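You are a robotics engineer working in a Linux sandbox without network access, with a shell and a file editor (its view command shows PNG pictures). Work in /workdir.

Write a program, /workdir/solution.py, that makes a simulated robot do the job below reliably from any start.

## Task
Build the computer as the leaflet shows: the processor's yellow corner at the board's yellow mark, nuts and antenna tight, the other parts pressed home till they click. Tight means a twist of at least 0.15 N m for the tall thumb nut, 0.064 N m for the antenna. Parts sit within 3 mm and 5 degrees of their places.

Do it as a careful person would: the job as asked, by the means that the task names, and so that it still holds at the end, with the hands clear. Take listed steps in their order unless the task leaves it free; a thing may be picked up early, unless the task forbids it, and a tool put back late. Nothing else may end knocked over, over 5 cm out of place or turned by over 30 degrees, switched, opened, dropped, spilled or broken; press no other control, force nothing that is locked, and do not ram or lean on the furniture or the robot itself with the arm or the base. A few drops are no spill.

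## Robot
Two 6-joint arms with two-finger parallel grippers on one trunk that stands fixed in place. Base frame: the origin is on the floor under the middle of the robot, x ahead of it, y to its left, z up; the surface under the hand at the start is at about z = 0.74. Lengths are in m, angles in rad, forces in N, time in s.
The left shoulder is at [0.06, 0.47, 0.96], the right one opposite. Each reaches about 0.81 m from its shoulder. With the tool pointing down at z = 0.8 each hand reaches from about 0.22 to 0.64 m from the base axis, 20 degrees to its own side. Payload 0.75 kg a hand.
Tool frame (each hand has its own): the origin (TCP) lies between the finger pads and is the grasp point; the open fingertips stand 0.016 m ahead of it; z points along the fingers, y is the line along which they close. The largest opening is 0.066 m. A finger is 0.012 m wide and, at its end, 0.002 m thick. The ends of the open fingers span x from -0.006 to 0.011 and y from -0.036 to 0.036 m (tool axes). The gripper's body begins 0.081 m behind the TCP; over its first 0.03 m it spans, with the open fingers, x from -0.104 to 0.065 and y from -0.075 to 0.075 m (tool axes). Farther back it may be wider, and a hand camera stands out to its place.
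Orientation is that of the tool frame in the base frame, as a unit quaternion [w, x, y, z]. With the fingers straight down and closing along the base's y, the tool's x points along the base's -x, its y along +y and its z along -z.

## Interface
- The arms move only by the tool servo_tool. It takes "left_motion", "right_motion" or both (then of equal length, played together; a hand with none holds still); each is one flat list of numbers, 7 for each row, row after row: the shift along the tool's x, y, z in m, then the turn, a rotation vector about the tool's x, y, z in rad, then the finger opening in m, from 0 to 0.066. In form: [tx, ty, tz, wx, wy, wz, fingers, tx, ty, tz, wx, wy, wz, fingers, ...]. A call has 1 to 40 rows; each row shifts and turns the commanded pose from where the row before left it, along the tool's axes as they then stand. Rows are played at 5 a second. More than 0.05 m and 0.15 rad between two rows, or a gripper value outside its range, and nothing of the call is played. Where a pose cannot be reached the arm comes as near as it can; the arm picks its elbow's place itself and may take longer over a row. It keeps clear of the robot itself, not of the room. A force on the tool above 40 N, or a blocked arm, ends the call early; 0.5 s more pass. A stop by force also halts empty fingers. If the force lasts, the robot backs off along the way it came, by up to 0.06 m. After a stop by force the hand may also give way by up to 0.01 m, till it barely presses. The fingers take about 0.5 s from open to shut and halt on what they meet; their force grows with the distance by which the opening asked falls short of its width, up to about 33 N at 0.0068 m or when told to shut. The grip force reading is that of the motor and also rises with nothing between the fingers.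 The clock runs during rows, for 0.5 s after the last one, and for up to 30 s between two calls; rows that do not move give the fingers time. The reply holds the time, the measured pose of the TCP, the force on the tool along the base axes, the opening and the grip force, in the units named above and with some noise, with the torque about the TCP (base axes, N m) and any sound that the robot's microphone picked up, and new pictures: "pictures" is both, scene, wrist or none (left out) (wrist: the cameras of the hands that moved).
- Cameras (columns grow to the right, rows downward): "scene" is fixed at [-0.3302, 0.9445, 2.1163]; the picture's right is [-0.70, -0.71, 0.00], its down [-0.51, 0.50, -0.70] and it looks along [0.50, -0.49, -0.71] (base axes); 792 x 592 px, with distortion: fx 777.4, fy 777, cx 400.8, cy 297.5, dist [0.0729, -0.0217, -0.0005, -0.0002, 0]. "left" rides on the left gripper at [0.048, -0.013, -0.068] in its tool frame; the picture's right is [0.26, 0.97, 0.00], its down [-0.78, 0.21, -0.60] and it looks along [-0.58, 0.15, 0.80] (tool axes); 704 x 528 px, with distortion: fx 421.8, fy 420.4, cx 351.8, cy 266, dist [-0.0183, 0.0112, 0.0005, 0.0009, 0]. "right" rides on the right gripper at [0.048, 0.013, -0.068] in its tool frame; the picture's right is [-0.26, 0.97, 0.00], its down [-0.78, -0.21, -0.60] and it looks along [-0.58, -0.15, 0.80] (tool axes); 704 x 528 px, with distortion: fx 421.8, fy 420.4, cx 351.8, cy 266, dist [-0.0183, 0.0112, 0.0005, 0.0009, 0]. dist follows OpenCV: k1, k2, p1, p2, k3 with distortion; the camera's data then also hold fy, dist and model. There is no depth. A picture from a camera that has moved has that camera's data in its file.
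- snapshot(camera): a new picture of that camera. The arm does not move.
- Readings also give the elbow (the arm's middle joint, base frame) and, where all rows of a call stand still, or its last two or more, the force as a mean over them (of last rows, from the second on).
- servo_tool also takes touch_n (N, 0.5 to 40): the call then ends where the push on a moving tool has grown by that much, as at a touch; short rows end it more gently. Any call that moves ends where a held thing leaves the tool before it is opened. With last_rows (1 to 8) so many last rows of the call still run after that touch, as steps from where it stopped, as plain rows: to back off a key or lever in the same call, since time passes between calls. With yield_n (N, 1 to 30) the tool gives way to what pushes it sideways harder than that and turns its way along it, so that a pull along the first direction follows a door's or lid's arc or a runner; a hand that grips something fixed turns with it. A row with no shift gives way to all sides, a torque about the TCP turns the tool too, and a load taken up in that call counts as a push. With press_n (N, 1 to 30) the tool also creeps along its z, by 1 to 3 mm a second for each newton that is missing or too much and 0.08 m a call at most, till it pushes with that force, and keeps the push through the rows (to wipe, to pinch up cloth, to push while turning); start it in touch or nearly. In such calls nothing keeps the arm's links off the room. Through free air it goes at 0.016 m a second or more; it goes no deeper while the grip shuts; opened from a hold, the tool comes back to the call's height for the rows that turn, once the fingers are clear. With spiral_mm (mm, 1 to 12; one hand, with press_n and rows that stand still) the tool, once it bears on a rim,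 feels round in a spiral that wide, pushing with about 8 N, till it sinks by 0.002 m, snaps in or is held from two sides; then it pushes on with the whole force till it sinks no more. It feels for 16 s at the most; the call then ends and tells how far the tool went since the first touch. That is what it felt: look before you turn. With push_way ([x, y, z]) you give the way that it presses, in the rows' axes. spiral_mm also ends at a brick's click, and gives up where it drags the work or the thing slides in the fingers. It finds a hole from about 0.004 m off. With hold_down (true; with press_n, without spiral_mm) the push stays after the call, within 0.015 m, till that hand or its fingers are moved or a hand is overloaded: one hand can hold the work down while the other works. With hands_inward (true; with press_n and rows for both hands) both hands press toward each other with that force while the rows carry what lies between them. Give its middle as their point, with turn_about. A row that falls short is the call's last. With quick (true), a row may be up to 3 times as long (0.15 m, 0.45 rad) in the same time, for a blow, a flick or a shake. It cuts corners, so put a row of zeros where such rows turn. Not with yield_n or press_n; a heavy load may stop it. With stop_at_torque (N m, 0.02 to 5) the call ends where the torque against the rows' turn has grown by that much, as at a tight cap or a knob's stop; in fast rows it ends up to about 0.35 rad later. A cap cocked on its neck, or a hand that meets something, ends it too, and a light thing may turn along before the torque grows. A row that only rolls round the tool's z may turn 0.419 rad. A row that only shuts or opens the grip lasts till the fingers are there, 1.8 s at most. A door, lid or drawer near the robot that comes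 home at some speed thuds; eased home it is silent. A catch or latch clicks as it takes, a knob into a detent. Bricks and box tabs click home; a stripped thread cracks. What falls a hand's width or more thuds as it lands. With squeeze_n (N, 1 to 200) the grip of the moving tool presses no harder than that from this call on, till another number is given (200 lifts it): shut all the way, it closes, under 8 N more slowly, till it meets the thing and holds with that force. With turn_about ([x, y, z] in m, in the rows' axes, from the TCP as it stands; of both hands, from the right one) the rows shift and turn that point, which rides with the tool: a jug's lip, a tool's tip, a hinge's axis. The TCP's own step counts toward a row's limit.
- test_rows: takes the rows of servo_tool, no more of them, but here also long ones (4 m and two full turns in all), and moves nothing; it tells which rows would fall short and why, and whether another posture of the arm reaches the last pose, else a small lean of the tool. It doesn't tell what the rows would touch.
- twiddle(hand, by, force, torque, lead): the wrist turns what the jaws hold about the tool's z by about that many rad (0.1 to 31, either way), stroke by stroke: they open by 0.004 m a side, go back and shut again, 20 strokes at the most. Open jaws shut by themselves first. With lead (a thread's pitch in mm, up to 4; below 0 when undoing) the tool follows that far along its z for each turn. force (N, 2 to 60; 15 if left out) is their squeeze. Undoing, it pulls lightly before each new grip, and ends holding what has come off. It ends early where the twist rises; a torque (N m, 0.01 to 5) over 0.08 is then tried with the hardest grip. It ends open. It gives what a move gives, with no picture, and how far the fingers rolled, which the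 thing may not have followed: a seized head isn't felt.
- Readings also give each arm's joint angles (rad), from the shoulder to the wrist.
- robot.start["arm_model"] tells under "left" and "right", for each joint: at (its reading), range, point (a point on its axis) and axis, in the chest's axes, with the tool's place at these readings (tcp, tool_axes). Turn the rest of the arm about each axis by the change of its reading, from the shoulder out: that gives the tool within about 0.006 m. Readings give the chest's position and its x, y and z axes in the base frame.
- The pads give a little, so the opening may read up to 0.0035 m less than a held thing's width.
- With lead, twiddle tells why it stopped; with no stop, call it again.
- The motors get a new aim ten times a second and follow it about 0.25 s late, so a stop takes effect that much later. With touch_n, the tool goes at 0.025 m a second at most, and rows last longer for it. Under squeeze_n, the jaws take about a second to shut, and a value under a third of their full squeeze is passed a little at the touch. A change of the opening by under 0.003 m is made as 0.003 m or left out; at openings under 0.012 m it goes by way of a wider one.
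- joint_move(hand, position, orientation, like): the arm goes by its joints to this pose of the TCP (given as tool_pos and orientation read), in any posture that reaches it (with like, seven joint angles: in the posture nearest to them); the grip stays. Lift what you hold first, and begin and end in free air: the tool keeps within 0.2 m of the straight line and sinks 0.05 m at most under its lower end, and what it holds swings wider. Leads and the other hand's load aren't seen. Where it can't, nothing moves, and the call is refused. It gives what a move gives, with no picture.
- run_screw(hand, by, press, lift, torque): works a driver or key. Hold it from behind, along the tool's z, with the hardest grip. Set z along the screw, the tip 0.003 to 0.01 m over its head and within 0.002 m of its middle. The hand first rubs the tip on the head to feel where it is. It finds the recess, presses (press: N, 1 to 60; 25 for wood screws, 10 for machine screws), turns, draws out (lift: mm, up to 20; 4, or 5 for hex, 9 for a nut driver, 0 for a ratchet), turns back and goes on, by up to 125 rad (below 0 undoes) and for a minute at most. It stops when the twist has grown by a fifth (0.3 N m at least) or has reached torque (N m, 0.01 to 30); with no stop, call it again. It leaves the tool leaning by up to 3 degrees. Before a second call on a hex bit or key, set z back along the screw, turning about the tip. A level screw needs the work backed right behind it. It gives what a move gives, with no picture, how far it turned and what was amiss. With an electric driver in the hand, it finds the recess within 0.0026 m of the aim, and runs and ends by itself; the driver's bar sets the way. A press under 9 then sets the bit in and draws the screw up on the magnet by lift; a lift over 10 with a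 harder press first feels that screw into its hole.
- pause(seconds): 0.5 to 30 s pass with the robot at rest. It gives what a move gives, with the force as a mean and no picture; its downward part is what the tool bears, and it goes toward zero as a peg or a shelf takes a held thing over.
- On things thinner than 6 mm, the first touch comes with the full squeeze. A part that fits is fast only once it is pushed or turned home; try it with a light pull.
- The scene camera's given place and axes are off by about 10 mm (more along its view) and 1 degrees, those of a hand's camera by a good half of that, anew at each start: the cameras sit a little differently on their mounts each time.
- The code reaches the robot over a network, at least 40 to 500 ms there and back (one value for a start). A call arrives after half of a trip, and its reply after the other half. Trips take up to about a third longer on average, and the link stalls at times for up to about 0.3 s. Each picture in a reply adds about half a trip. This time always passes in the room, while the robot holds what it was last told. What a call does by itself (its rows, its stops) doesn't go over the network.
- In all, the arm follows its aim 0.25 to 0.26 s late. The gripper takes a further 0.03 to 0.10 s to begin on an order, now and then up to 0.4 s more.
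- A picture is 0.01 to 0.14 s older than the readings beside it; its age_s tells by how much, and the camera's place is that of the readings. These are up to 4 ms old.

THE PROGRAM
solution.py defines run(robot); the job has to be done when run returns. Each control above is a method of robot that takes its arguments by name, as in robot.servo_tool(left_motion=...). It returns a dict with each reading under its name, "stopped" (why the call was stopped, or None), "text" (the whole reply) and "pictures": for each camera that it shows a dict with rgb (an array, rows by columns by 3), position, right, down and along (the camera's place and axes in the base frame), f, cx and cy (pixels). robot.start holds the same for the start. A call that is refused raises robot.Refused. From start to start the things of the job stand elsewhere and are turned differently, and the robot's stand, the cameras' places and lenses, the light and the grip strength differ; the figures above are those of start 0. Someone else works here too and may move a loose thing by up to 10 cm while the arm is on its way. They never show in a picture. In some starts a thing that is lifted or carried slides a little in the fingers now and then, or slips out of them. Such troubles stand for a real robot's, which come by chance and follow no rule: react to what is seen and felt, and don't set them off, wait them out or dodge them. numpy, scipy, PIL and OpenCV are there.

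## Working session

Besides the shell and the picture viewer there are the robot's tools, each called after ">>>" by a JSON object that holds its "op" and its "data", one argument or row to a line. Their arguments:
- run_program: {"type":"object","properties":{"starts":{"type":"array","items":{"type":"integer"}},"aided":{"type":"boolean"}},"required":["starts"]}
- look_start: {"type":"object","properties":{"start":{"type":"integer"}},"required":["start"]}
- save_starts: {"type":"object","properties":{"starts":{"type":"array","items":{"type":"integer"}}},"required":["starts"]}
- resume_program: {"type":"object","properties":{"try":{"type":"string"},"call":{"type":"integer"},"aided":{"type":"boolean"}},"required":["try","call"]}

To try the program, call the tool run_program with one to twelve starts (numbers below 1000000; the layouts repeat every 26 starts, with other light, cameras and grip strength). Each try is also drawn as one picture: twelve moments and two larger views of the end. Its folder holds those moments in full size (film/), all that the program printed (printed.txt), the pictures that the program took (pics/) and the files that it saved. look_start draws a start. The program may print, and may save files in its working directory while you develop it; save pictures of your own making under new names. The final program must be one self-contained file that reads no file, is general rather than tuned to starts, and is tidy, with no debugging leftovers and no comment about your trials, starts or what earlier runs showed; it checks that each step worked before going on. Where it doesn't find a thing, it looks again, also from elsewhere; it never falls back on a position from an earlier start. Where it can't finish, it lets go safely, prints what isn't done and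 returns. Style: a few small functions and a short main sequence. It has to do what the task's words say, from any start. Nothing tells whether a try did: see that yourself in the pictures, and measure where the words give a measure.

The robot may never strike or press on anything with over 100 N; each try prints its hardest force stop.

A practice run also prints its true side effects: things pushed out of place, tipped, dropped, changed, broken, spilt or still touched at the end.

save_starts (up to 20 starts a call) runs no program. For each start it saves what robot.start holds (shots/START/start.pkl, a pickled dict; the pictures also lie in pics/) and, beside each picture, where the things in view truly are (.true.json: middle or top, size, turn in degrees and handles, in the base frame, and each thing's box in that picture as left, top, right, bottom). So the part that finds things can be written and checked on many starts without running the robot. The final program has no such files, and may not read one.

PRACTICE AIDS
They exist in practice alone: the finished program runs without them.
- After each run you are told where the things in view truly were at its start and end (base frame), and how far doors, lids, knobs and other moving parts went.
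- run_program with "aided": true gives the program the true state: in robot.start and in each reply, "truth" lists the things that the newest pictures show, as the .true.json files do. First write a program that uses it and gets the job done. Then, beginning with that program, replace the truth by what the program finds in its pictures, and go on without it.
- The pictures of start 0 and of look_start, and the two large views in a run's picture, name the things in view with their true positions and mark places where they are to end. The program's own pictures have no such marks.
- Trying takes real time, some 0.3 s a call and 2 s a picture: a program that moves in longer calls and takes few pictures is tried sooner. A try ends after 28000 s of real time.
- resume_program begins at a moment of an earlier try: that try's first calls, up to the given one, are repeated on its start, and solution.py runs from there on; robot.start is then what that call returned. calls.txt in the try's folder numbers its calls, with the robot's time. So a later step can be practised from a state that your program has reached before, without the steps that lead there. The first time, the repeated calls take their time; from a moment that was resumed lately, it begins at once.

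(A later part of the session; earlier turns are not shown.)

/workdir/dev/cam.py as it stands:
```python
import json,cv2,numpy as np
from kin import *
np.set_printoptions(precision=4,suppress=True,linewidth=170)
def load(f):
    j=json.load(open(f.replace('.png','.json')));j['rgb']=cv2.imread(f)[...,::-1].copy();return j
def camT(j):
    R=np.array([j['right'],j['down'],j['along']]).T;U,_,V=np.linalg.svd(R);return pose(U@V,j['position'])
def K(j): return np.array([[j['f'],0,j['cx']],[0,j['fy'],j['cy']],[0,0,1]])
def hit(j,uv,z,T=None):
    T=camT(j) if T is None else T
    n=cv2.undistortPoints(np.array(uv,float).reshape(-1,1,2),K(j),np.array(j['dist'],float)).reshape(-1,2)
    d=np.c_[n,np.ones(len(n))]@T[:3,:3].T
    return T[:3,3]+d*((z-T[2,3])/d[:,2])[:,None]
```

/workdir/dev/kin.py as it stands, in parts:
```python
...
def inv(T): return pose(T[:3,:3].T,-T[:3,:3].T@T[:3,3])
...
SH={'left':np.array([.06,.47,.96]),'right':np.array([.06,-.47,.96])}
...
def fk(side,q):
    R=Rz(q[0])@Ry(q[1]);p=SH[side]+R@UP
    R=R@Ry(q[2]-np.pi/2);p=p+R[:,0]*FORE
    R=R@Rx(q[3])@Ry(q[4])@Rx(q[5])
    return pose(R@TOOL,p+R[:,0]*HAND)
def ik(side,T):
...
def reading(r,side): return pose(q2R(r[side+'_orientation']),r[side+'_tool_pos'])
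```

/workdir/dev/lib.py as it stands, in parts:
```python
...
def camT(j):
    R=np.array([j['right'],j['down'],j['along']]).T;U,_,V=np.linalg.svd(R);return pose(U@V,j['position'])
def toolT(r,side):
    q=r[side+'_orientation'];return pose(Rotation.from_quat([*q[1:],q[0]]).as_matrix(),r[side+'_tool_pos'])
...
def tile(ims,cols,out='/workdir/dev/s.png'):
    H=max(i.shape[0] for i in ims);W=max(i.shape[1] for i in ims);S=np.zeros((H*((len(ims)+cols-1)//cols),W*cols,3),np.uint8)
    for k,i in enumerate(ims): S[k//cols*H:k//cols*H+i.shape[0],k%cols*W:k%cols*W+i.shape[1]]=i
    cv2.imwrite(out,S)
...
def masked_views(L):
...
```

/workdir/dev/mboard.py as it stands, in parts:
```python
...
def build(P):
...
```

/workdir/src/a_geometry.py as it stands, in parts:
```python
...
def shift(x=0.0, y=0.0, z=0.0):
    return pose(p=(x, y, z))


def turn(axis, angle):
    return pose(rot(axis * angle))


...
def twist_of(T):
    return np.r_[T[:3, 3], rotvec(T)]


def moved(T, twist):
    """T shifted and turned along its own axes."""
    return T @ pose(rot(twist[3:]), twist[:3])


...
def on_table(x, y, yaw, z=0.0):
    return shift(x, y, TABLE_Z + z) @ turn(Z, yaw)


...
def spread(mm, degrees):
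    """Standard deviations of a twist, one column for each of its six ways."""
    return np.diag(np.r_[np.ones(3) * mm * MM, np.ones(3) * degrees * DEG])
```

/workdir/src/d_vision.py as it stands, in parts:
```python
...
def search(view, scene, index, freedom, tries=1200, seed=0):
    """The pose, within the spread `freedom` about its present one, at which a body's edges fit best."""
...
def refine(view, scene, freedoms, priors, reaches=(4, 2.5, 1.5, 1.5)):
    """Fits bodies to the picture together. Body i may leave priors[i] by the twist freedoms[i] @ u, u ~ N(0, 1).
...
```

```bash
cd /workdir/dev; cat > fr.py <<'E'
from kin import *
import pickle,sys
np.set_printoptions(precision=1,suppress=True,linewidth=200)
L=pickle.load(open(sys.argv[1]+'/log.pkl','rb'))
last=None;rows=[]
for l in L+[dict(tag='end')]:
    if l['tag']!=last and rows:
        r=np.array(rows)*1000
        if last.startswith('fr'):
            j=int(last[2]);print(last,'err',(r[:,1,j]-r[:,0,j]),'\n    pos',r[:,1,j]-r[1,0,j])
        else: print(last,r[:,1]-r[:,0])
        rows=[]
    last=l['tag']
    if last and (last.startswith('fr') or last=='rest'): rows.append([ik('left',l['C']),ik('left',reading(l['r'],'left'))])
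E
python3 fr.py $(ls -d ../runs/* | tail -1)
```

```text
fr0 err [-0.2 -2.  -4.5 -3.6 -3.6  2.2  2.5  1.8  1.9  0.5  2.3  2.3  1.9  1.2 -3.6 -3.4 -2.9 -2.9 -3.3] 
    pos [-60.2  -2.   -0.5   4.4   8.4   6.2  -1.5 -10.2 -18.1 -27.5 -33.7 -41.7 -46.1 -50.8 -43.6 -33.4 -22.9 -12.9  -3.3]
fr1 err [ 31.6 -12.2 -11.  -13.3  -9.4  -1.5   8.2  15.5  23.   31.3  37.1  33.6  37.6  36.8  22.7  12.4   2.7  -7.6 -14.6] 
    pos [-28.4 -12.2  -7.   -5.3   2.6   2.5   4.2   3.5   3.    3.3   1.1 -10.4 -10.4 -15.2 -17.3 -17.6 -17.3 -17.6 -14.6]
fr2 err [ -3.4  -7.8  -8.9 -10.3 -10.5  -3.2   0.1  -3.2  -3.4 -11.2  -4.7   3.7  -8.6  -5.5  -6.6 -13.2 -12.5  -5.5 -16.3] 
    pos [-63.4  -7.8  -4.9  -2.3   1.5   0.8  -3.9 -15.2 -23.4 -39.2 -40.7 -40.3 -56.6 -57.5 -46.6 -43.2 -32.5 -15.5 -16.3]
fr3 err [ 8.6  1.8 -2.3  0.3 -3.7  4.3  4.5  5.1  6.3  6.8  6.   7.8  2.7  6.7  1.6 -1.8  0.6  1.1  0.1] 
    pos [-51.4   1.8   1.7   8.3   8.3   8.3   0.5  -6.9 -13.7 -21.2 -30.  -36.2 -45.3 -45.3 -38.4 -31.8 -19.4  -8.9   0.1]
fr4 err [20.6  6.9  2.7  8.4  4.4 13.4 21.  17.5 15.2 12.  10.2 14.8 19.  14.3  9.9 -0.7 -2.   1.6 -3.4] 
    pos [-39.4   6.9   6.7  16.4  16.4  17.4  17.    5.5  -4.8 -16.  -25.8 -29.2 -29.  -37.7 -30.1 -30.7 -22.   -8.4  -3.4]
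fr5 err [ -0.9 -10.1  -3.9  -2.5  -7.3   2.4   2.9  -1.2   1.2   1.6   1.7   1.6  -0.4   2.8  -3.2  -6.4  -4.   -6.8  -1.5] 
    pos [-60.9 -10.1   0.1   5.5   4.7   6.4  -1.1 -13.2 -18.8 -26.4 -34.3 -42.4 -48.4 -49.2 -43.2 -36.4 -24.  -16.8  -1.5]
rest [[ 1.1  7.4 -9.2  0.1 11.6 -0.7]
 [ 1.3  7.1 -7.9  0.1 10.7 -0.4]
 [ 1.2  6.  -5.5  1.4  7.6 -3.1]]
fr0 err [ 4.3 -2.5 -1.7 -1.1 -1.   4.2  5.2  5.7  4.3  2.3  5.9  0.7  3.8  4.4 -5.5 -1.8 -2.6 -3.2 -6.8] 
    pos [-55.7  -2.5   2.3   6.9  11.    8.2   1.2  -6.3 -15.7 -25.7 -30.1 -43.3 -44.2 -47.6 -45.5 -31.8 -22.6 -13.2  -6.8]
fr1 err [ 17.5 -12.8 -16.3 -11.5 -14.8  -6.9   1.2   9.   16.7  24.   21.6  24.   19.5  21.    6.8  -2.2 -12.8 -17.9 -16.2] 
    pos [-42.5 -12.8 -12.3  -3.5  -2.8  -2.9  -2.8  -3.   -3.3  -4.  -14.4 -20.  -28.5 -31.  -33.2 -32.2 -32.8 -27.9 -16.2]
fr2 err [ 8.1 -5.4 -4.  -3.8 -6.2  1.3  6.9  6.7  6.5 13.1 12.7 13.5  9.9  7.1 -1.6 -1.2 -3.3 -1.1 -3.1] 
    pos [-51.9  -5.4  -0.    4.2   5.8   5.3   2.9  -5.3 -13.5 -14.9 -23.3 -30.5 -38.1 -44.9 -41.6 -31.2 -23.3 -11.1  -3.1]
fr3 err [ -0.4  -7.7 -11.8 -17.   -2.8  -7.5  -7.4  -4.2  -3.5   0.3  -4.4  -1.1   0.3  -3.3  -2.8 -12.9 -10.4  -7.8  -8. ] 
    pos [-60.4  -7.7  -7.8  -9.    9.2  -3.5 -11.4 -16.2 -23.5 -27.7 -40.4 -45.1 -47.7 -55.3 -42.8 -42.9 -30.4 -17.8  -8. ]
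fr4 err [ 13.   -2.   -6.2  -6.8  -6.9   3.4   9.5   5.8   7.9   3.9  11.7   3.2   6.9   4.  -11.2  -6.5  -5.1  -0.7  -7.2] 
    pos [-47.   -2.   -2.2   1.2   5.1   7.4   5.5  -6.2 -12.1 -24.1 -24.3 -40.8 -41.1 -48.  -51.2 -36.5 -25.1 -10.7  -7.2]
fr5 err [ 5.9 -3.3 -7.3 -2.4  1.   4.8  2.9  4.5  3.1  7.5  3.2  7.2  4.4  8.1  4.7  0.8  4.9  6.4 -6.7] 
    pos [-54.1  -3.3  -3.3   5.6  13.    8.8  -1.1  -7.5 -16.9 -20.5 -32.8 -36.8 -43.6 -43.9 -35.3 -29.2 -15.1  -3.6  -6.7]
rest [[-0.4 -5.4  4.  -5.2 -2.6 -7. ]
 [ 0.5 -6.1  5.7 -8.3 -5.5 -2.3]
 [ 0.3 -6.   5.6 -8.2 -5.5 -2.6]]
```

```bash
cd /workdir/dev; cat > fr2.py <<'E'
from kin import *
import pickle,sys
import matplotlib;matplotlib.use('Agg');import matplotlib.pyplot as plt
L=pickle.load(open(sys.argv[1]+'/log.pkl','rb'))
L=[l for l in L if l['tag'] and l['tag'][:2] in('fr','re')]
qc=np.array([ik('left',l['C']) for l in L]);q=np.array([ik('left',reading(l['r'],'left')) for l in L]);qj=np.array([l['r']['left_joint angles'] for l in L])[:,[0,1,3,4,5,6]]*[-1,1,1,-1,1,-1]
f,a=plt.subplots(6,1,figsize=(16,11));n=len(L)//2
for j in range(6):
    ref=np.r_[[qc[1,j]]*n,[qc[n+1,j]]*n];a[j].plot((qc[:,j]-ref)*1e3,'k');a[j].plot((q[:,j]-ref)*1e3,'r.-');a[j].plot((qj[:,j]-ref)*1e3,'b.',ms=3);a[j].grid()
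plt.tight_layout();plt.savefig('s.png',dpi=90)
E
python3 fr2.py ../runs/006_start0
```

```text
Traceback (most recent call last):
  File "/workdir/dev/fr2.py", line 3, in <module>
    import matplotlib;matplotlib.use('Agg');import matplotlib.pyplot as plt
    ^^^^^^^^^^^^^^^^^
ModuleNotFoundError: No module named 'matplotlib'
```

View /workdir/dev/s.png

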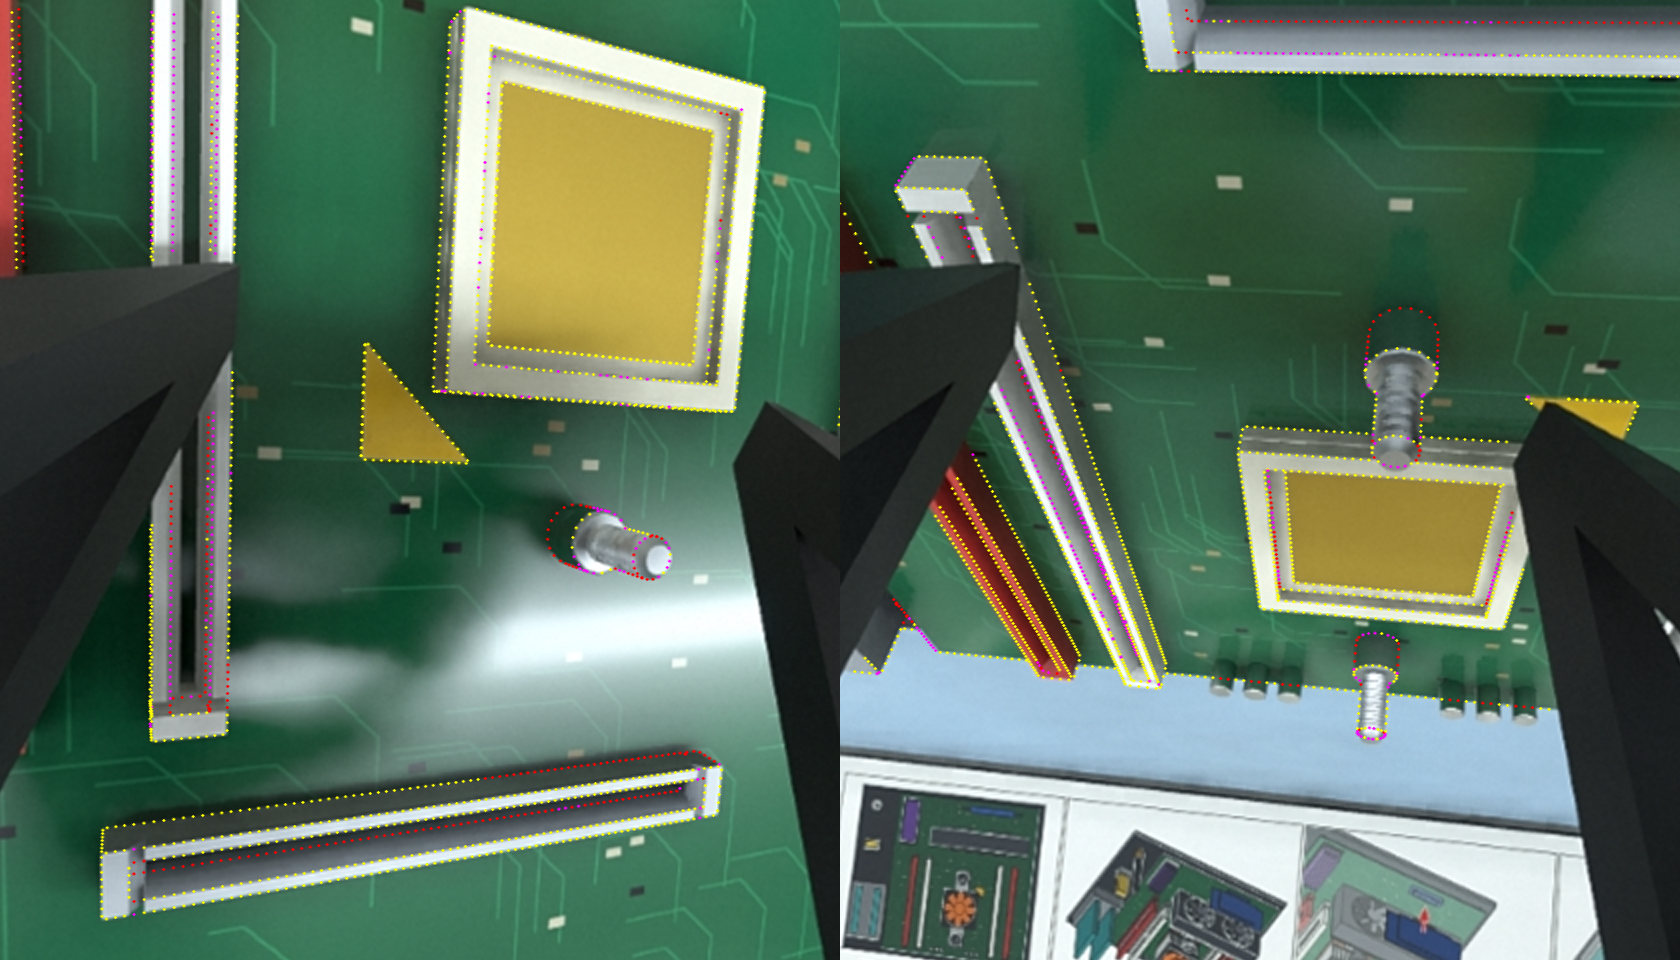

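```bash
cd /workdir/dev; cat > plot.py <<'E'
import cv2,numpy as np
def plot(panels,out='/workdir/dev/s.png',W=1300,H=150):
    S=np.full((H*len(panels),W,3),255,np.uint8);cols=[(0,0,0),(0,0,255),(255,0,0),(0,150,0),(200,0,200)]
    for k,ys in enumerate(panels):
        lo=min(np.min(y) for y in ys);hi=max(np.max(y) for y in ys)+1e-9
        f=lambda y:k*H+H-8-(np.asarray(y)-lo)/(hi-lo)*(H-16)
        cv2.line(S,(0,int(f(0))),(W,int(f(0))),(200,200,200)) if lo<0<hi else 0
        for y,c in zip(ys,cols):
            cv2.polylines(S,[(np.c_[np.linspace(45,W-5,len(y)),f(y)]*16).astype(np.int32)],False,c,1,cv2.LINE_AA,4)
        cv2.putText(S,'%.3g'%hi,(0,k*H+14),0,.4,(0,0,0));cv2.putText(S,'%.3g'%lo,(0,k*H+H-5),0,.4,(0,0,0));cv2.line(S,(0,k*H),(W,k*H),(90,90,90))
    cv2.imwrite(out,S)
E
cat > fr2.py <<'E'
from kin import *
from plot import plot
import pickle,sys
L=pickle.load(open(sys.argv[1]+'/log.pkl','rb'))
L=[l for l in L if l['tag'] and l['tag'][:2] in('fr','re')]
qc=np.array([ik('left',l['C']) for l in L]);q=np.array([ik('left',reading(l['r'],'left')) for l in L]);qj=np.array([l['r']['left_joint angles'] for l in L])[:,[0,1,3,4,5,6]]*[-1,1,1,-1,1,-1]
n=len(L)//2;ref=np.r_[[qc[1]]*n,[qc[n+1]]*n]
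plot([[np.clip((a-ref)[:,j]*1e3,-30,30) for a in (qc,q,qj)] for j in range(6)])
E
python3 fr2.py ../runs/006_start0
```

```text
(no output)
```

View /workdir/dev/s.png

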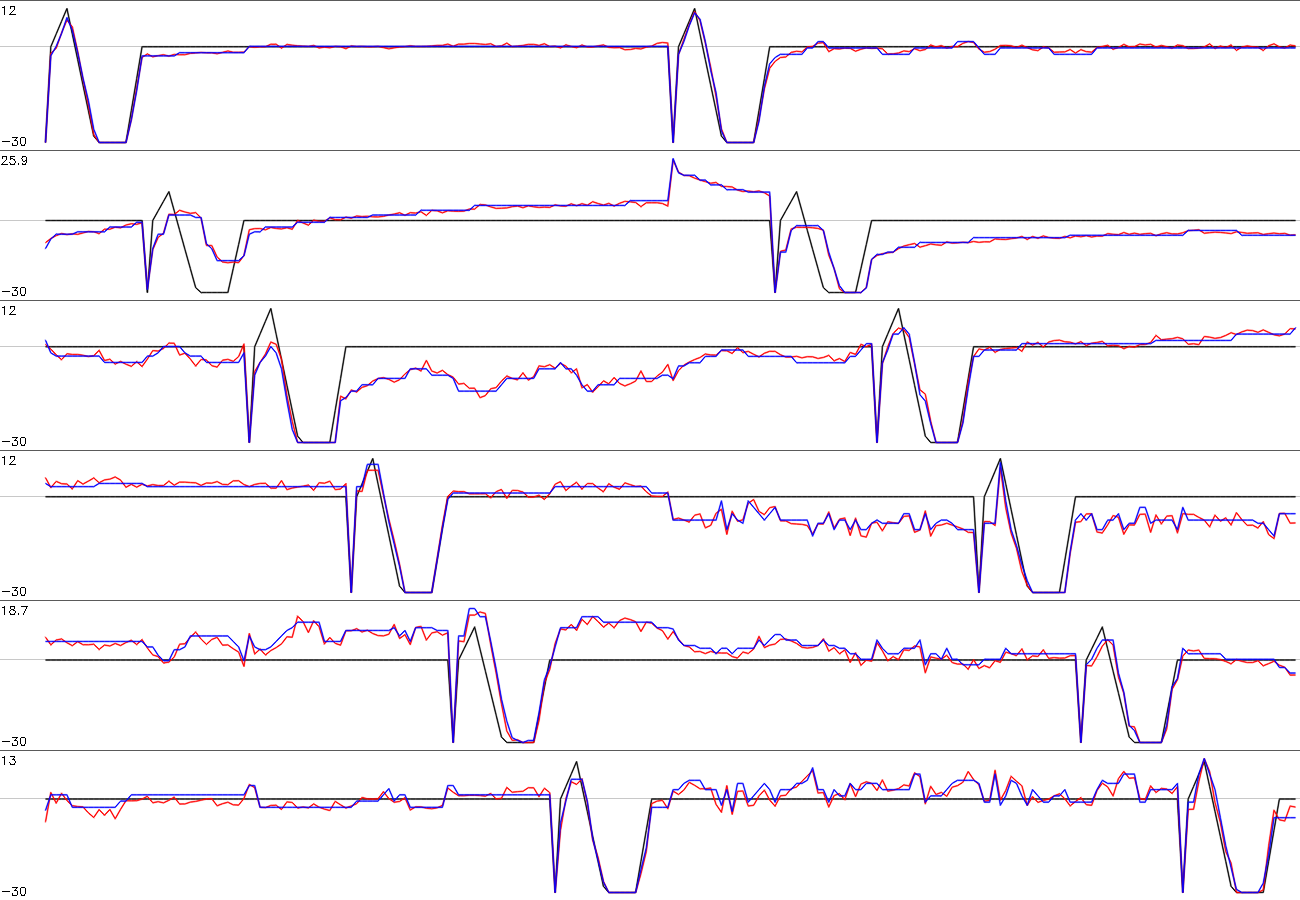

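```bash
cd /workdir/dev; cat > mboard3.py <<'E'
from mboard import *
import kin
P,_=pickle.load(open('board.pkl','rb'));P={k:v/1.0137 for k,v in P.items()};sh=build(P)[0]
L=[l for l in pickle.load(open('../runs/006_start0/log.pkl','rb')) if l['tag'] and l['tag'][:2]=='bl' and l['r']['pictures']]
L0=[l for l in pickle.load(open('../runs/005_start0/log.pkl','rb')) if l['tag'] and l['side']=='left']
V=masked_views(L+L0)[:len(L)];B=on_table(.626,.08,0,-.01)@turn(X,-.06)@turn(Y,.04);out=[]
for v in V:
    sc=[(sh,B)]
    for f in (spread(6,1.5),): sc[0]=(sh,search(v,sc,0,f))
    q,_=refine(v,sc,{0:spread(10,5)},{0:sc[0][1]});B=sc[0][1]
    out.append((v.l['tag'],toolT(v.l['r'],'left'),v.T,B,q[0][0],v.l['C']))
pickle.dump(out,open('bl.pkl','wb'))
t,T0,C0,B0,_,_=out[0];mount=inv(T0)@C0;q0=kin.ik('left',T0)
np.set_printoptions(precision=1)
for t,T,C,B,q,Cm in out:
    true=B0@inv(B)@C@inv(mount)
    print(t,round(q,2),(kin.ik('left',T)-q0)*1e3,'true-read',(kin.ik('left',true)-kin.ik('left',T))*1e3,(true-T)[:3,3]*1e3)
E
python3 mboard3.py; python3 - <<'E'
from lib import *
L=[l for l in pickle.load(open('../runs/006_start0/log.pkl','rb')) if l['tag']=='finger']
print([l['r'][l['side']+'_finger_gap'] for l in L])
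tile([(255*(l['r']['pictures'][l['side']]['rgb'][...,::-1]/255)**.6).astype(np.uint8) for l in [L[0],L[2],L[4],L[7]]],2)
E
```

```text
bl0 0.82 [0. 0. 0. 0. 0. 0.] true-read [ 0. -0.  0.  0. -0.  0.] [-0.  0.  0.]
bl0 0.84 [19.4  0.  -0.5  0.1  1.5 -1.1] true-read [-0.5  2.6 -1.5 -0.4 -0.1  0.8] [-0.1 -0.4 -1. ]
bl0 0.84 [-16.   -1.7   4.   -1.9  -4.1  -1.5] true-read [ 0.7  1.3 -5.1  1.7  5.1 -0.8] [0.7 0.4 0.7]
bl0 0.81 [-35.8  -1.7   2.   -1.6  -3.2  -2.9] true-read [-0.1 -0.4 -4.2  2.1  4.2  0.1] [0.4 0.  1.4]
bl0 0.84 [-55.6   1.4  -3.2  -0.9   0.8  -4.7] true-read [ 0.6 -4.4 -0.2  1.1  1.4  1.9] [0.5 0.3 2.5]
bl0 0.84 [-71.9   1.3  -2.2  -1.7  -1.1   1.6] true-read [ 0.5 -5.4 -0.7  2.5  3.  -0.5] [0.5 0.5 3.2]
bl0 0.83 [-38.1   2.7  -4.8  -3.    0.9   1.2] true-read [-0.6 -3.1  0.4  3.5  1.2 -0.4] [0.1 0.3 1.6]
bl1 0.83 [ 0.3 -8.4  3.9 -1.  -8.2 -1.4] true-read [ 0.6 -0.3  0.8 -0.1  0.   0.6] [ 0.1  0.4 -0.1]
bl1 0.84 [ 0.9 12.9  3.5 -2.3 -5.8 -0.9] true-read [-1.7 -0.1 -1.3  1.9  0.2 -0.3] [-0.1 -0.7  0.5]
bl1 0.83 [ 1.  13.1  1.3 -3.6 -2.1 -0.3] true-read [-1.7  3.  -4.4  1.9  4.1 -1.2] [-0.3 -0.6 -0.4]
bl1 0.84 [ 1.6 -1.6  0.6 -2.5 -2.9  0.4] true-read [-1.1  4.1 -2.9  3.2  2.9 -1.7] [-0.1  0.1 -1.5]
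bl1 0.83 [  0.6 -18.6   0.9   0.9  -1.2  -3.5] true-read [ 1.8  0.6  2.5 -0.7 -2.   2.5] [ 0.3  0.9 -1.1]
bl1 0.83 [  2.4 -45.2   6.2  -2.7  -8.4   2.1] true-read [ 2.9 -1.8  5.2  1.  -1.7 -0.9] [ 0.5  1.9 -0.6]
bl1 0.82 [  2.2 -45.8   6.9  -3.  -11.3   0. ] true-read [ 3.2 -1.5  3.8 -0.7 -0.2  0.9] [ 0.5  1.8 -0.4]
bl2 0.84 [ 1.9  2.7  7.8 -1.3 -8.8 -0.2] true-read [-1.   0.4 -1.2  1.3  0.8 -0.9] [-0.1 -0.4  0.1]
bl2 0.83 [ 2.   3.8 25.5 -1.9 -8.7 -0.1] true-read [-2.4  1.5 -3.3  2.8  2.5 -0.8] [-0.3 -0.8  0.2]
bl2 0.83 [ 2.6  3.2 -8.9 -4.3 -6.6 -0. ] true-read [-1.  -0.8  3.   2.1 -1.2 -1. ] [-0.5  0.2 -0.5]
bl2 0.84 [  2.4   2.1 -29.9  -4.9  -1.8   0.5] true-read [-0.1 -1.1  5.4  1.8 -0.9 -2.6] [-0.7  0.9 -1.2]
bl2 0.82 [  2.9   3.3 -53.   -6.   -0.1  -0.2] true-read [ 1.1 -4.7 11.6  0.1 -5.9 -1.4] [-0.7  1.5 -1. ]
bl2 0.81 [  3.3   3.4 -79.8  -1.7   5.6   1.6] true-read [ 2.4 -7.  15.6  0.7 -9.9 -4.5] [-0.1  2.1 -0.8]
bl2 0.84 [  3.2   3.2 -41.6  -1.5  -3.3   0.3] true-read [ 0.7 -3.2  7.   1.1 -3.2 -2.4] [-0.3  1.1 -0.4]
bl3 0.83 [ 1.8  4.  -1.2 -7.2  0.1 -0.2] true-read [ 0.2  1.1 -2.4 -0.9  3.   0. ] [-0.  0.  0.]
bl3 0.83 [ 2.9  3.8 -1.8 14.9 -1.9  0.1] true-read [-0.9  1.6 -1.9  0.4 -0.6 -1.2] [ 0.1 -0.7 -0.3]
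bl3 0.83 [  3.3   4.7  -1.2 -23.3  -3.5   2.4] true-read [-0.7  1.2 -2.2  2.6  2.6 -1.5] [ 0.  0. -0.]
bl3 0.83 [  3.6   5.1  -1.2 -44.8   1.6   1.1] true-read [-1.2  1.7 -4.3  6.5  5.3 -2.2] [0.3 0.4 0.2]
bl3 0.83 [  3.8   4.8  -0.3 -62.8   1.4  -1. ] true-read [-0.7  1.7 -4.3  3.4  5.  -0.2] [0.1 0.2 0.2]
bl3 0.83 [  2.9   5.7  -1.7 -79.7   0.7  -0.5] true-read [ 1.1  0.9 -2.8  0.5  5.9  2.5] [0.1 0.8 0.2]
bl3 0.83 [  3.2   4.    2.1 -48.6  -5.7  -1.9] true-read [-0.5  2.8 -5.9  1.6  6.9  1.3] [-0.   0.   0.1]
bl4 0.84 [ 3.1  5.7 -3.2 -3.3 -9.3  2. ] true-read [-1.1  0.9 -1.2  1.5  1.5 -2.1] [-0.3 -0.2 -0.2]
bl4 0.83 [ 3.   5.5  1.2 -3.4  8.3  1.8] true-read [-1.   2.6 -5.4  1.9  4.7 -1. ] [ 0.1 -0.4  0.1]
bl4 0.84 [  2.9   5.    2.6  -3.8 -17.1   1.8] true-read [-0.8  1.8 -3.2  0.   3.6 -1.2] [-0.3 -0.3 -0.1]
bl4 0.84 [  3.6   6.    1.4  -1.9 -44.7   1.8] true-read [-1.3  0.2 -0.1  1.4  2.  -1.8] [-0.6 -0.1 -0.2]
bl4 0.84 [  3.6   6.9   0.6  -2.4 -62.1   2.1] true-read [-1.3 -2.4  5.8  0.2 -2.8 -2. ] [-1.1 -0.  -0.4]
bl4 0.83 [  3.5   6.6   1.6  -2.9 -80.1   2.1] true-read [-1.1 -2.4  6.5 -0.5 -2.8 -2.2] [-1.2  0.1 -0.6]
bl4 0.84 [  2.8   6.3   4.   -1.4 -54.7  -1.3] true-read [-0.8 -0.7  2.9 -0.9 -1.9  0.9] [-0.7 -0.2 -0.5]
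bl5 0.83 [ 2.9  6.8  4.3  0.3 -3.7 -5.6] true-read [-1.2  2.3 -4.4  1.4  3.4 -4. ] [-0.  -0.5 -0. ]
bl5 0.84 [ 3.   6.1  4.3 -0.2 -5.  12.9] true-read [-0.8  2.6 -4.8  0.9  3.9  0.7] [ 0.  -0.4 -0.1]
bl5 0.83 [  3.6   7.2   1.3  -3.2  -1.7 -19.9] true-read [-1.7  2.  -3.8  2.4  1.8 -0.4] [ 0.  -0.7  0. ]
bl5 0.83 [  3.6   7.2   1.1  -3.8  -2.4 -33.9] true-read [-2.   2.4 -4.5  3.2  3.1 -3.1] [-0.  -0.7  0. ]
bl5 0.83 [  2.7   7.7   0.3  -1.4  -1.8 -59.7] true-read [-1.1  2.4 -4.7  0.8  3.3 -0.5] [-0.  -0.7  0.1]
bl5 0.84 [  3.    7.2   1.   -1.7  -2.9 -75.6] true-read [-1.9  3.5 -6.7  2.   5.  -1.5] [-0.1 -0.9 -0. ]
bl5 0.84 [  3.4   6.8   3.2  -3.5  -6.9 -42.3] true-read [-2.3  3.3 -6.1  3.3  4.7 -2.7] [-0.1 -0.8 -0. ]
[0.0661, 0.0451, 0.0249, 0.0101, 0.0, 0.0661, 0.03, 0.0]
```

View /workdir/dev/s.png

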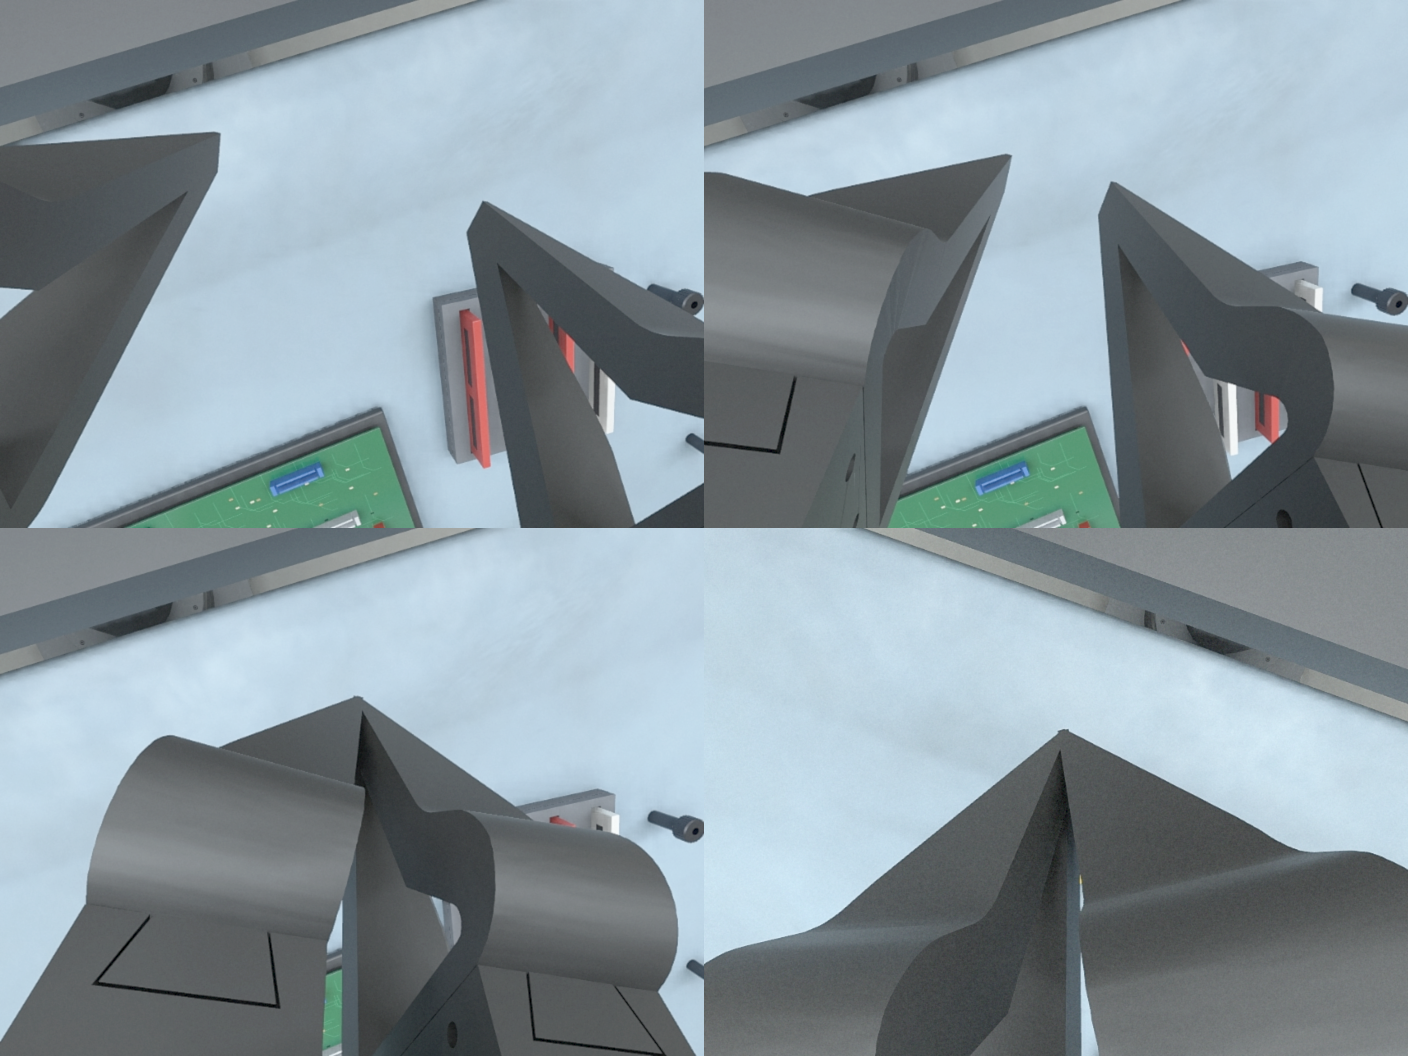

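```bash
cd /workdir/dev; cat > cal0.py <<'E'
from mboard import *
import kin
from scipy.optimize import least_squares
P,obs=pickle.load(open('board.pkl','rb'))
L=[l for l in pickle.load(open('../runs/005_start0/log.pkl','rb')) if l['tag']]
D={'left':[],'right':[]}
for o in obs:
    l=L[o['k']];C=camT(l['r']['pictures'][l['side']]);M=inv(C)@o['T'][0];M[:3,3]/=1.0137;k=o['k']
    g=0 if k<3 else 1 if 5<=k<=13 else 1 if 14<=k<=18 else 2 if 20<=k<=23 else None
    if g is not None: D[l['side']].append((k,g,toolT(l['r'],l['side']),C,M))
for t,T,C,B,q,Cm in pickle.load(open('bl.pkl','rb'))[::4]: D['left'].append((t,0,T,C,inv(C)@B))
def torque(q):
    a=q[1]+kin.A1;b=q[1]+q[2];R=kin.fk('left',q)[:3,:3];h=R[:,2]@[np.cos(q[0]),np.sin(q[0]),0]
    t4=h*.1*1.0;t2=t4+np.sin(b)*(.3*1.0+.15*.9);t1=t2+np.sin(a)*.306*2.3
    return np.array([0,t1,t2,0,t4*np.cos(q[3]),0])*9.81
def model(side,p,T,C):
    q=kin.ik(side,T);mount=inv(T)@C
    F=kin.fk(side,q+p[:6]+torque(q)*p[6:12]);S=shift(*kin.SH[side])
    return moved(S,p[18:24])@inv(S)@F@moved(mount,p[12:18])
for name,sig in (('offs+mount',np.r_[[.05]*6,[1e-6]*6,[.005]*3,[.01]*3,[1e-6]*6]),('+compl',np.r_[[.05]*6,[.01]*4,.05,.01,[.005]*3,[.01]*3,[1e-6]*6]),('+base',np.r_[[.05]*6,[.01]*4,.05,.01,[.005]*3,[.01]*3,[.005]*3,[.02]*3])):
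  for side in D:
    def res(v,show=False):
        p=v[:24]*sig;r=[v[:24],v[24:]*0]
        for k,g,T,C,M in D[side]:
            B=on_table(*(v[24+3*g:][:3]*.01+[.635,.09,0]));F=model(side,p,T,C)@inv(inv(T)@C);e=twist_of(inv(F)@B@inv(M)@inv(inv(T)@C))
            if show: print(k,e[:3]*1e3,e[3:]/DEG)
            r.append(e/np.r_[[.0005]*3,[.002]*3])
        return np.concatenate(r)
    s=least_squares(res,np.zeros(33));p=s.x[:24]*sig;np.set_printoptions(precision=2)
    print(name,side,'rms',np.sqrt(np.mean(s.fun[33:]**2)),'off',p[:6]/DEG,'c',p[6:12]*1e3,'mount',p[12:15]*1e3,p[15:18]/DEG,'base',p[18:21]*1e3,p[21:]/DEG)
    if name=='+compl': res(s.x,True)
E
python3 cal0.py
```

```text
offs+mount left rms 0.519093862249981 off [-0.    0.4  -0.25  4.01  1.27 -1.3 ] c [ 0. -0. -0. -0.  0. -0.] mount [ 0.4   3.7  -8.82] [-0.82  0.2   0.07] base [-0. -0. -0.] [ 0. -0. -0.]
offs+mount right rms 0.4083044850561956 off [ 0.    0.71 -0.47  0.11 -2.47 -2.68] c [-0. -0.  0. -0.  0. -0.] mount [-2.83 -2.09  3.47] [ 0.21 -0.66 -0.58] base [-0.  0. -0.] [0. 0. 0.]
+compl left rms 0.5103261485989253 off [-0.    0.57 -0.17  4.    1.24 -1.27] c [-0.   -0.24 -0.47 -0.    1.77  0.  ] mount [ 0.48  3.78 -8.98] [-0.81  0.21  0.08] base [ 0. -0. -0.] [ 0. -0.  0.]
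0 [0.32 0.16 0.  ] [0.01 0.1  0.04]
1 [-0.27 -0.2   0.16] [-0.01  0.03 -0.04]
2 [-0.38 -0.08 -0.07] [-0.01 -0.03 -0.02]
5 [-0.18  0.99 -0.15] [-0.04 -0.04  0.11]
6 [-0.37  0.27 -0.17] [-0.    0.    0.03]
7 [ 0.25 -0.29 -0.17] [ 0.09  0.02 -0.01]
8 [-0.09 -0.76  0.27] [-0.03 -0.05 -0.04]
9 [ 0.05 -0.97  0.17] [0.15 0.12 0.03]
10 [ 0.06  0.4  -0.11] [-0.11  0.02 -0.05]
11 [-0.4  -0.17 -0.26] [-0.03  0.04 -0.01]
12 [ 0.38  0.13 -0.09] [-0.08 -0.07 -0.05]
13 [0.38 0.27 0.11] [ 0.02 -0.06  0.03]
bl0 [ 0.11 -0.12 -0.06] [ 0.02 -0.01 -0.01]
bl0 [0.13 0.05 0.04] [0.01 0.09 0.01]
bl1 [-0.24 -0.06 -0.31] [ 0.02 -0.03 -0.02]
bl1 [0.2  0.19 0.1 ] [ 0.06 -0.03  0.06]
bl2 [0.32 0.12 0.35] [0.01 0.04 0.  ]
bl2 [ 0.21 -0.13  0.06] [ 0.02 -0.06  0.03]
bl3 [-0.33  0.26 -0.05] [-0.18 -0.06 -0.03]
bl4 [-0.2  -0.1   0.23] [ 0.04 -0.05 -0.03]
bl4 [ 0.14  0.16 -0.31] [ 0.04 -0.01 -0.02]
bl5 [-0.04 -0.01  0.19] [ 0.01  0.   -0.02]
bl5 [-0.04 -0.12 -0.04] [-0.01  0.01 -0.01]
+compl right rms 0.356015237355821 off [-0.    1.02 -1.24  0.11 -2.39 -2.68] c [-0.   -0.54  2.9   0.   -1.22 -0.  ] mount [-2.87 -2.52  3.69] [ 0.22 -0.66 -0.58] base [ 0. -0. -0.] [ 0.  0. -0.]
14 [-0.08 -0.1   0.12] [-0.03 -0.09  0.06]
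15 [-0.01  0.03 -0.13] [0.04 0.03 0.01]
16 [0.25 0.06 0.12] [-0.04 -0.04  0.02]
17 [-0.04  0.11 -0.34] [ 0.01  0.11 -0.07]
18 [-0.03 -0.15  0.09] [-0.02 -0.01 -0.01]
20 [-0.36 -0.15 -0.35] [ 0.02  0.02 -0.06]
21 [ 0.13  0.19 -0.05] [ 0.03 -0.04  0.03]
22 [ 0.21 -0.02  0.3 ] [-0.    0.01  0.01]
23 [-0.05 -0.    0.29] [0.01 0.02 0.02]
+base left rms 0.3609561078837215 off [-0.   -0.14 -0.27  3.73  1.48 -1.47] c [-0.    0.04 -0.05 -0.   -0.33  0.  ] mount [  0.31   4.81 -10.1 ] [-0.84  0.18  0.06] base [-0.    0.   -3.13] [0.48 0.1  0.  ]
+base right rms 0.30245460194349444 off [ 0.    0.64 -0.69  0.05 -2.17 -2.73] c [-0.   -0.17  0.93  0.   -2.63 -0.  ] mount [-2.93 -2.17  2.66] [ 0.2  -0.65 -0.58] base [-0.    0.   -3.19] [ 0.13 -0.03  0.  ]
```

```bash
cd /workdir/dev; cat > fing0.py <<'E'
from lib import *
L=[l for l in pickle.load(open('../runs/006_start0/log.pkl','rb')) if l['tag']=='finger']
l=L[0];p=l['r']['pictures']['left'];M=moved(inv(toolT(l['r'],'left'))@camT(p),np.r_[np.array([0.4,4.2,-9.3])*MM,np.array([-.82,.2,.07])*DEG]);print(M)
K=np.array([[p['f'],0,p['cx']],[0,p['fy'],p['cy']],[0,0,1]])
def tri(s,*obs):
    A=np.zeros((3,3));b=np.zeros(3)
    for g,u,v in obs:
        d=M[:3,:3]@np.r_[cv2.undistortPoints(np.array([[[u,v]]],float),K,np.array(p['dist'])).ravel(),1];d/=norm(d);N=np.eye(3)-np.outer(d,d);A+=N;b+=N@(M[:3,3]-s*g/2*MM*Y)
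    return np.linalg.solve(A,b)*1e3
def onplane(s,g,u,v,y=0):
    d=M[:3,:3]@np.r_[cv2.undistortPoints(np.array([[[u,v]]],float),K,np.array(p['dist'])).ravel(),1];o=M[:3,3]-s*g/2*MM*Y
    return (o+d*(y*MM-o[1])/d[1])*1e3
print('tip+',tri(1,(66,485,201),(25,408,182)),'tip-',tri(1,(66,467,233),(25,395,215)),'win',tri(1,(66,498,263),(25,415,244)))
print('knee',tri(1,(66,650,331),(25,522,305),(0,424,283)),'knee in',tri(1,(66,632,399),(25,508,373),(0,405,359)))
print('Ltip+',tri(-1,(66,220,132),(25,308,155)),'Lwin',tri(-1,(66,187,191),(25,286,214)),'Lknee',tri(-1,(66,50,201),(25,240,241)))
print('plane',[onplane(1,*a) for a in ((66,485,201),(66,467,233),(66,522,528),(25,414,505),(25,560,306),(25,605,320),(25,629,380),(25,612,455),(25,584,410),(25,520,528))])
print('base',tri(1,(25,612,455),(0,478,437)),tri(-1,(25,160,386),(0,327,411)),'apex',tri(1,(25,629,385),(0,495,355)),'sq',tri(1,(25,654,464),(0,528,446)),tri(-1,(25,92,376),(0,268,405)),tri(-1,(25,76,451),(0,278,477)))
print('L outer',onplane(-1,0,87,375,-20),onplane(1,0,672,440,20))
from cam import hit
print(hit(p,[(10,140),(470,2)],.74))
E
python3 fing0.py
```

```text
[[ 0.257 -0.768 -0.587  0.049]
 [ 0.967  0.202  0.158 -0.012]
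 [-0.003 -0.608  0.794 -0.077]
 [ 0.     0.     0.     1.   ]]
tip+ [ 8.065  0.831 16.739] tip- [-2.603  1.138 18.255] win [0.907 3.166 0.8  ]
knee [ 19.037   5.592 -37.292] knee in [ 11.3     5.425 -42.755]
Ltip+ [ 8.57   0.904 17.348] Lwin [ 1.753 -1.096  0.277] Lknee [ 19.481  -4.889 -36.928]
plane [array([ 8.811,  0.   , 15.037]), array([-1.475,  0.   , 15.831]), array([-15.126,   0.   , -49.849]), array([ -9.117,   0.   , -50.97 ]), array([ 29.099,   0.   , -49.818]), array([ 32.039,   0.   , -54.45 ]), array([ 30.978,   0.   , -59.239]), array([ 26.635,   0.   , -62.328]), array([ 26.201,   0.   , -58.509]), array([ 13.795,  -0.   , -62.241])]
base [ 21.16    5.958 -58.748] [ 20.716  -6.447 -58.236] apex [ 26.694   5.696 -55.215] sq [ 20.386  10.993 -58.45 ] [ 20.983 -11.003 -58.559] [ 20.86   -9.541 -63.771]
L outer [ 30.137 -20.    -64.605] [ 25.802  20.    -59.671]
[[0.1632 0.0256 0.74  ]
 [0.1618 0.3318 0.74  ]]
```

```bash
cd /workdir/dev; cat > reach0.py <<'E'
from lib import *
import json,kin
def things(s): return json.load(open(f'/workdir/shots/{s}/pics/000_scene.true.json'))['things']
def mintilt(side,p,az,lim=.598):
    for t in range(0,80):
        w=np.array(p)+.1997*np.array([-np.sin(t*DEG)*np.cos(az),-np.sin(t*DEG)*np.sin(az),np.cos(t*DEG)])
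        if norm(w-kin.SH[side])<lim: return t
    return 99
if __name__=='__main__':
  for s in range(26):
    o=f'{s:2d} '
    for t in things(s):
        n=t['name'];c=np.array(t['centre']);a=(t['yaw']+90)*DEG
        if n in('processor','cooler','cooler fan'): o+=f"{n[-4:]} {c[0]:.2f},{c[1]:.2f},{a/DEG:3.0f}: {mintilt('left',c+[0,0,.012],a):2d} | "
        if 'nut' in n: o+=f"nut {mintilt('left',c+[0,0,.02],np.arctan2(c[1]-.47,c[0]-.06)):2d} "
        if n in('graphics card','sound card'):
            d=(c-kin.SH['right'])@[np.cos(a),np.sin(a),0];o+=f"| {n[:3]} {c[0]:.2f},{c[1]:.2f},{a/DEG:3.0f} perp {d:.3f} "
        if 'drive' in n: o+=f"dr {mintilt('right',c+[0,0,.045],a):2d} "
    print(o)
E
python3 reach0.py
```

```text
 0 ssor 0.68,0.28, 15: 20 | oler 0.76,0.38, 12: 36 | nut  0 nut  0  fan 0.63,0.35, -4:  0 | | gra 0.71,-0.28, -5 perp 0.631 | sou 0.66,-0.28, -5 perp 0.582 dr  2 dr  0 
 1 ssor 0.68,0.31,-12: 13 | oler 0.68,0.44,  0:  7 | nut  0 nut  0  fan 0.64,0.57,-16:  0 | | gra 0.67,-0.21, -4 perp 0.590 | sou 0.62,-0.21, -4 perp 0.541 dr  0 dr  0 
 2 ssor 0.62,0.29, 17:  0 | oler 0.74,0.36,  6: 28 | nut  0 nut  0  fan 0.74,0.47, 31: 32 | | gra 0.70,-0.28,-11 perp 0.595 | sou 0.66,-0.27,-11 perp 0.545 dr  0 dr  0 
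 3 ssor 0.56,0.22,-18:  0 | oler 0.77,0.28, 34: 99 | nut  0 nut  0  fan 0.70,0.43, -6: 14 | | gra 0.66,-0.27, 13 perp 0.628 | sou 0.61,-0.28, 13 perp 0.578 dr  0 dr  0 
 4 ssor 0.71,0.22,-34: 33 | oler 0.69,0.39, -7: 13 | nut  0 nut  0  fan 0.63,0.47,  1:  0 | | gra 0.65,-0.25,-10 perp 0.546 | sou 0.60,-0.24,-10 perp 0.497 dr  0 dr  0 
 5 ssor 0.62,0.24, -8:  4 | oler 0.65,0.32, -8:  2 | nut  0 nut  0  fan 0.69,0.41,-11: 12 | | gra 0.66,-0.28, 24 perp 0.630 | sou 0.62,-0.30, 24 perp 0.580 dr  0 dr  0 
 6 ssor 0.65,0.21,-18: 13 | oler 0.60,0.32, -6:  0 | nut  0 nut  0  fan 0.59,0.48,-10:  0 | | gra 0.67,-0.31, -4 perp 0.597 | sou 0.62,-0.31, -4 perp 0.548 dr  0 dr  0 
 7 ssor 0.68,0.28, 18: 19 | oler 0.71,0.37, -8: 18 | nut  0 nut  0  fan 0.73,0.49, 25: 23 | | gra 0.67,-0.27, 27 perp 0.638 | sou 0.63,-0.29, 27 perp 0.589 dr  0 dr  0 
 8 ssor 0.74,0.29,-18: 33 | oler 0.69,0.42,-20: 12 | nut  0 nut  0  fan 0.64,0.51,  1:  0 | | gra 0.69,-0.20, 16 perp 0.682 | sou 0.64,-0.21, 16 perp 0.632 dr  0 dr  0 
 9 ssor 0.73,0.29,  2: 31 | oler 0.79,0.38, 12: 49 | nut  0 nut  0  fan 0.68,0.48, 12:  7 | | gra 0.70,-0.26,  6 perp 0.656 | sou 0.65,-0.27,  6 perp 0.606 dr  0 dr  0 
10 ssor 0.69,0.32,-18: 14 | oler 0.61,0.42, 17:  0 | nut  0 nut  0  fan 0.66,0.54, 21:  1 | | gra 0.64,-0.22,  3 perp 0.588 | sou 0.59,-0.22,  3 perp 0.539 dr  0 dr  0 
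11 ssor 0.57,0.24, -2:  0 | oler 0.61,0.32, 13:  0 | nut  0 nut  0  fan 0.70,0.44, -2: 14 | | gra 0.68,-0.33, -1 perp 0.619 | sou 0.63,-0.33, -1 perp 0.570 dr  0 dr  0 
12 ssor 0.59,0.28,-14:  0 | oler 0.76,0.35, 35: 99 | nut  0 nut  0  fan 0.69,0.51,-29: 11 | | gra 0.68,-0.24,-14 perp 0.545 | sou 0.63,-0.23,-14 perp 0.495 dr  0 dr  0 
13 ssor 0.69,0.24,-21: 20 | oler 0.73,0.33,-11: 27 | nut  0 nut  0  fan 0.78,0.44, -5: 38 | | gra 0.71,-0.33, -5 perp 0.632 | sou 0.66,-0.32, -5 perp 0.583 dr  0 dr  0 
14 ssor 0.62,0.29,  2:  0 | oler 0.73,0.33,  1: 28 | nut  0 nut  0  fan 0.65,0.44, 17:  0 | | gra 0.68,-0.29, 19 perp 0.647 | sou 0.64,-0.31, 19 perp 0.599 dr  0 dr  0 
15 ssor 0.65,0.23,-23: 11 | oler 0.67,0.32, -8: 10 | nut  0 nut  0  fan 0.74,0.44, 32: 34 | | gra 0.73,-0.28,  4 perp 0.686 | sou 0.68,-0.28,  4 perp 0.636 dr  0 dr  0 
16 ssor 0.71,0.26, 22: 40 | oler 0.70,0.42,-16: 12 | nut  0 nut  0  fan 0.69,0.54, 36: 13 | | gra 0.67,-0.22, -2 perp 0.596 | sou 0.61,-0.22, -2 perp 0.546 dr  0 dr  0 
17 ssor 0.57,0.31,-23:  0 | oler 0.77,0.35, 15: 45 | nut  0 nut  0  fan 0.66,0.39,  7:  2 | | gra 0.66,-0.26,  1 perp 0.605 | sou 0.61,-0.26,  1 perp 0.555 dr  0 dr  0 
18 ssor 0.66,0.29, -5: 10 | oler 0.72,0.37,  1: 21 | nut  0 nut  0  fan 0.74,0.47, -3: 26 | | gra 0.70,-0.23, -7 perp 0.604 | sou 0.65,-0.22, -7 perp 0.555 dr  0 dr  0 
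19 ssor 0.61,0.33,-21:  0 | oler 0.66,0.44, -4:  2 | nut  0 nut  0  fan 0.64,0.55, 16:  0 | | gra 0.65,-0.23,  4 perp 0.608 | sou 0.60,-0.24,  4 perp 0.559 dr  0 dr  0 
20 ssor 0.63,0.27, -4:  3 | oler 0.77,0.28,-17: 45 | nut  0 nut  0  fan 0.75,0.48,-24: 32 | | gra 0.65,-0.21,  2 perp 0.602 | sou 0.60,-0.22,  2 perp 0.552 dr  0 dr  0 
21 ssor 0.67,0.27,  6: 13 | oler 0.67,0.37,  7:  8 | nut  0 nut  0  fan 0.64,0.46, 37:  0 | | gra 0.68,-0.20,  3 perp 0.629 | sou 0.63,-0.21,  3 perp 0.579 dr  0 dr  0 
22 ssor 0.71,0.33,-18: 20 | oler 0.66,0.42,  3:  2 | nut  0 nut  0  fan 0.75,0.51,-27: 34 | | gra 0.68,-0.18,-15 perp 0.525 | sou 0.64,-0.17,-15 perp 0.476 dr  0 dr  0 
23 ssor 0.65,0.25,-17:  8 | oler 0.65,0.34, -2:  1 | nut  2 nut  0  fan 0.75,0.36,  4: 32 | | gra 0.76,-0.31,  1 perp 0.699 | sou 0.71,-0.31,  1 perp 0.649 dr  0 dr  0 
24 ssor 0.67,0.31, -8:  9 | oler 0.78,0.40, 34: 99 | nut  0 nut  0  fan 0.72,0.54, 30: 21 | | gra 0.64,-0.23,  2 perp 0.583 | sou 0.59,-0.23,  2 perp 0.534 dr  0 dr  0 
25 ssor 0.72,0.28,  9: 31 | oler 0.71,0.41,  9: 17 | nut  0 nut  0  fan 0.71,0.51, -9: 17 | | gra 0.67,-0.22, 18 perp 0.660 | sou 0.63,-0.24, 18 perp 0.610 dr  0 dr  0 
```

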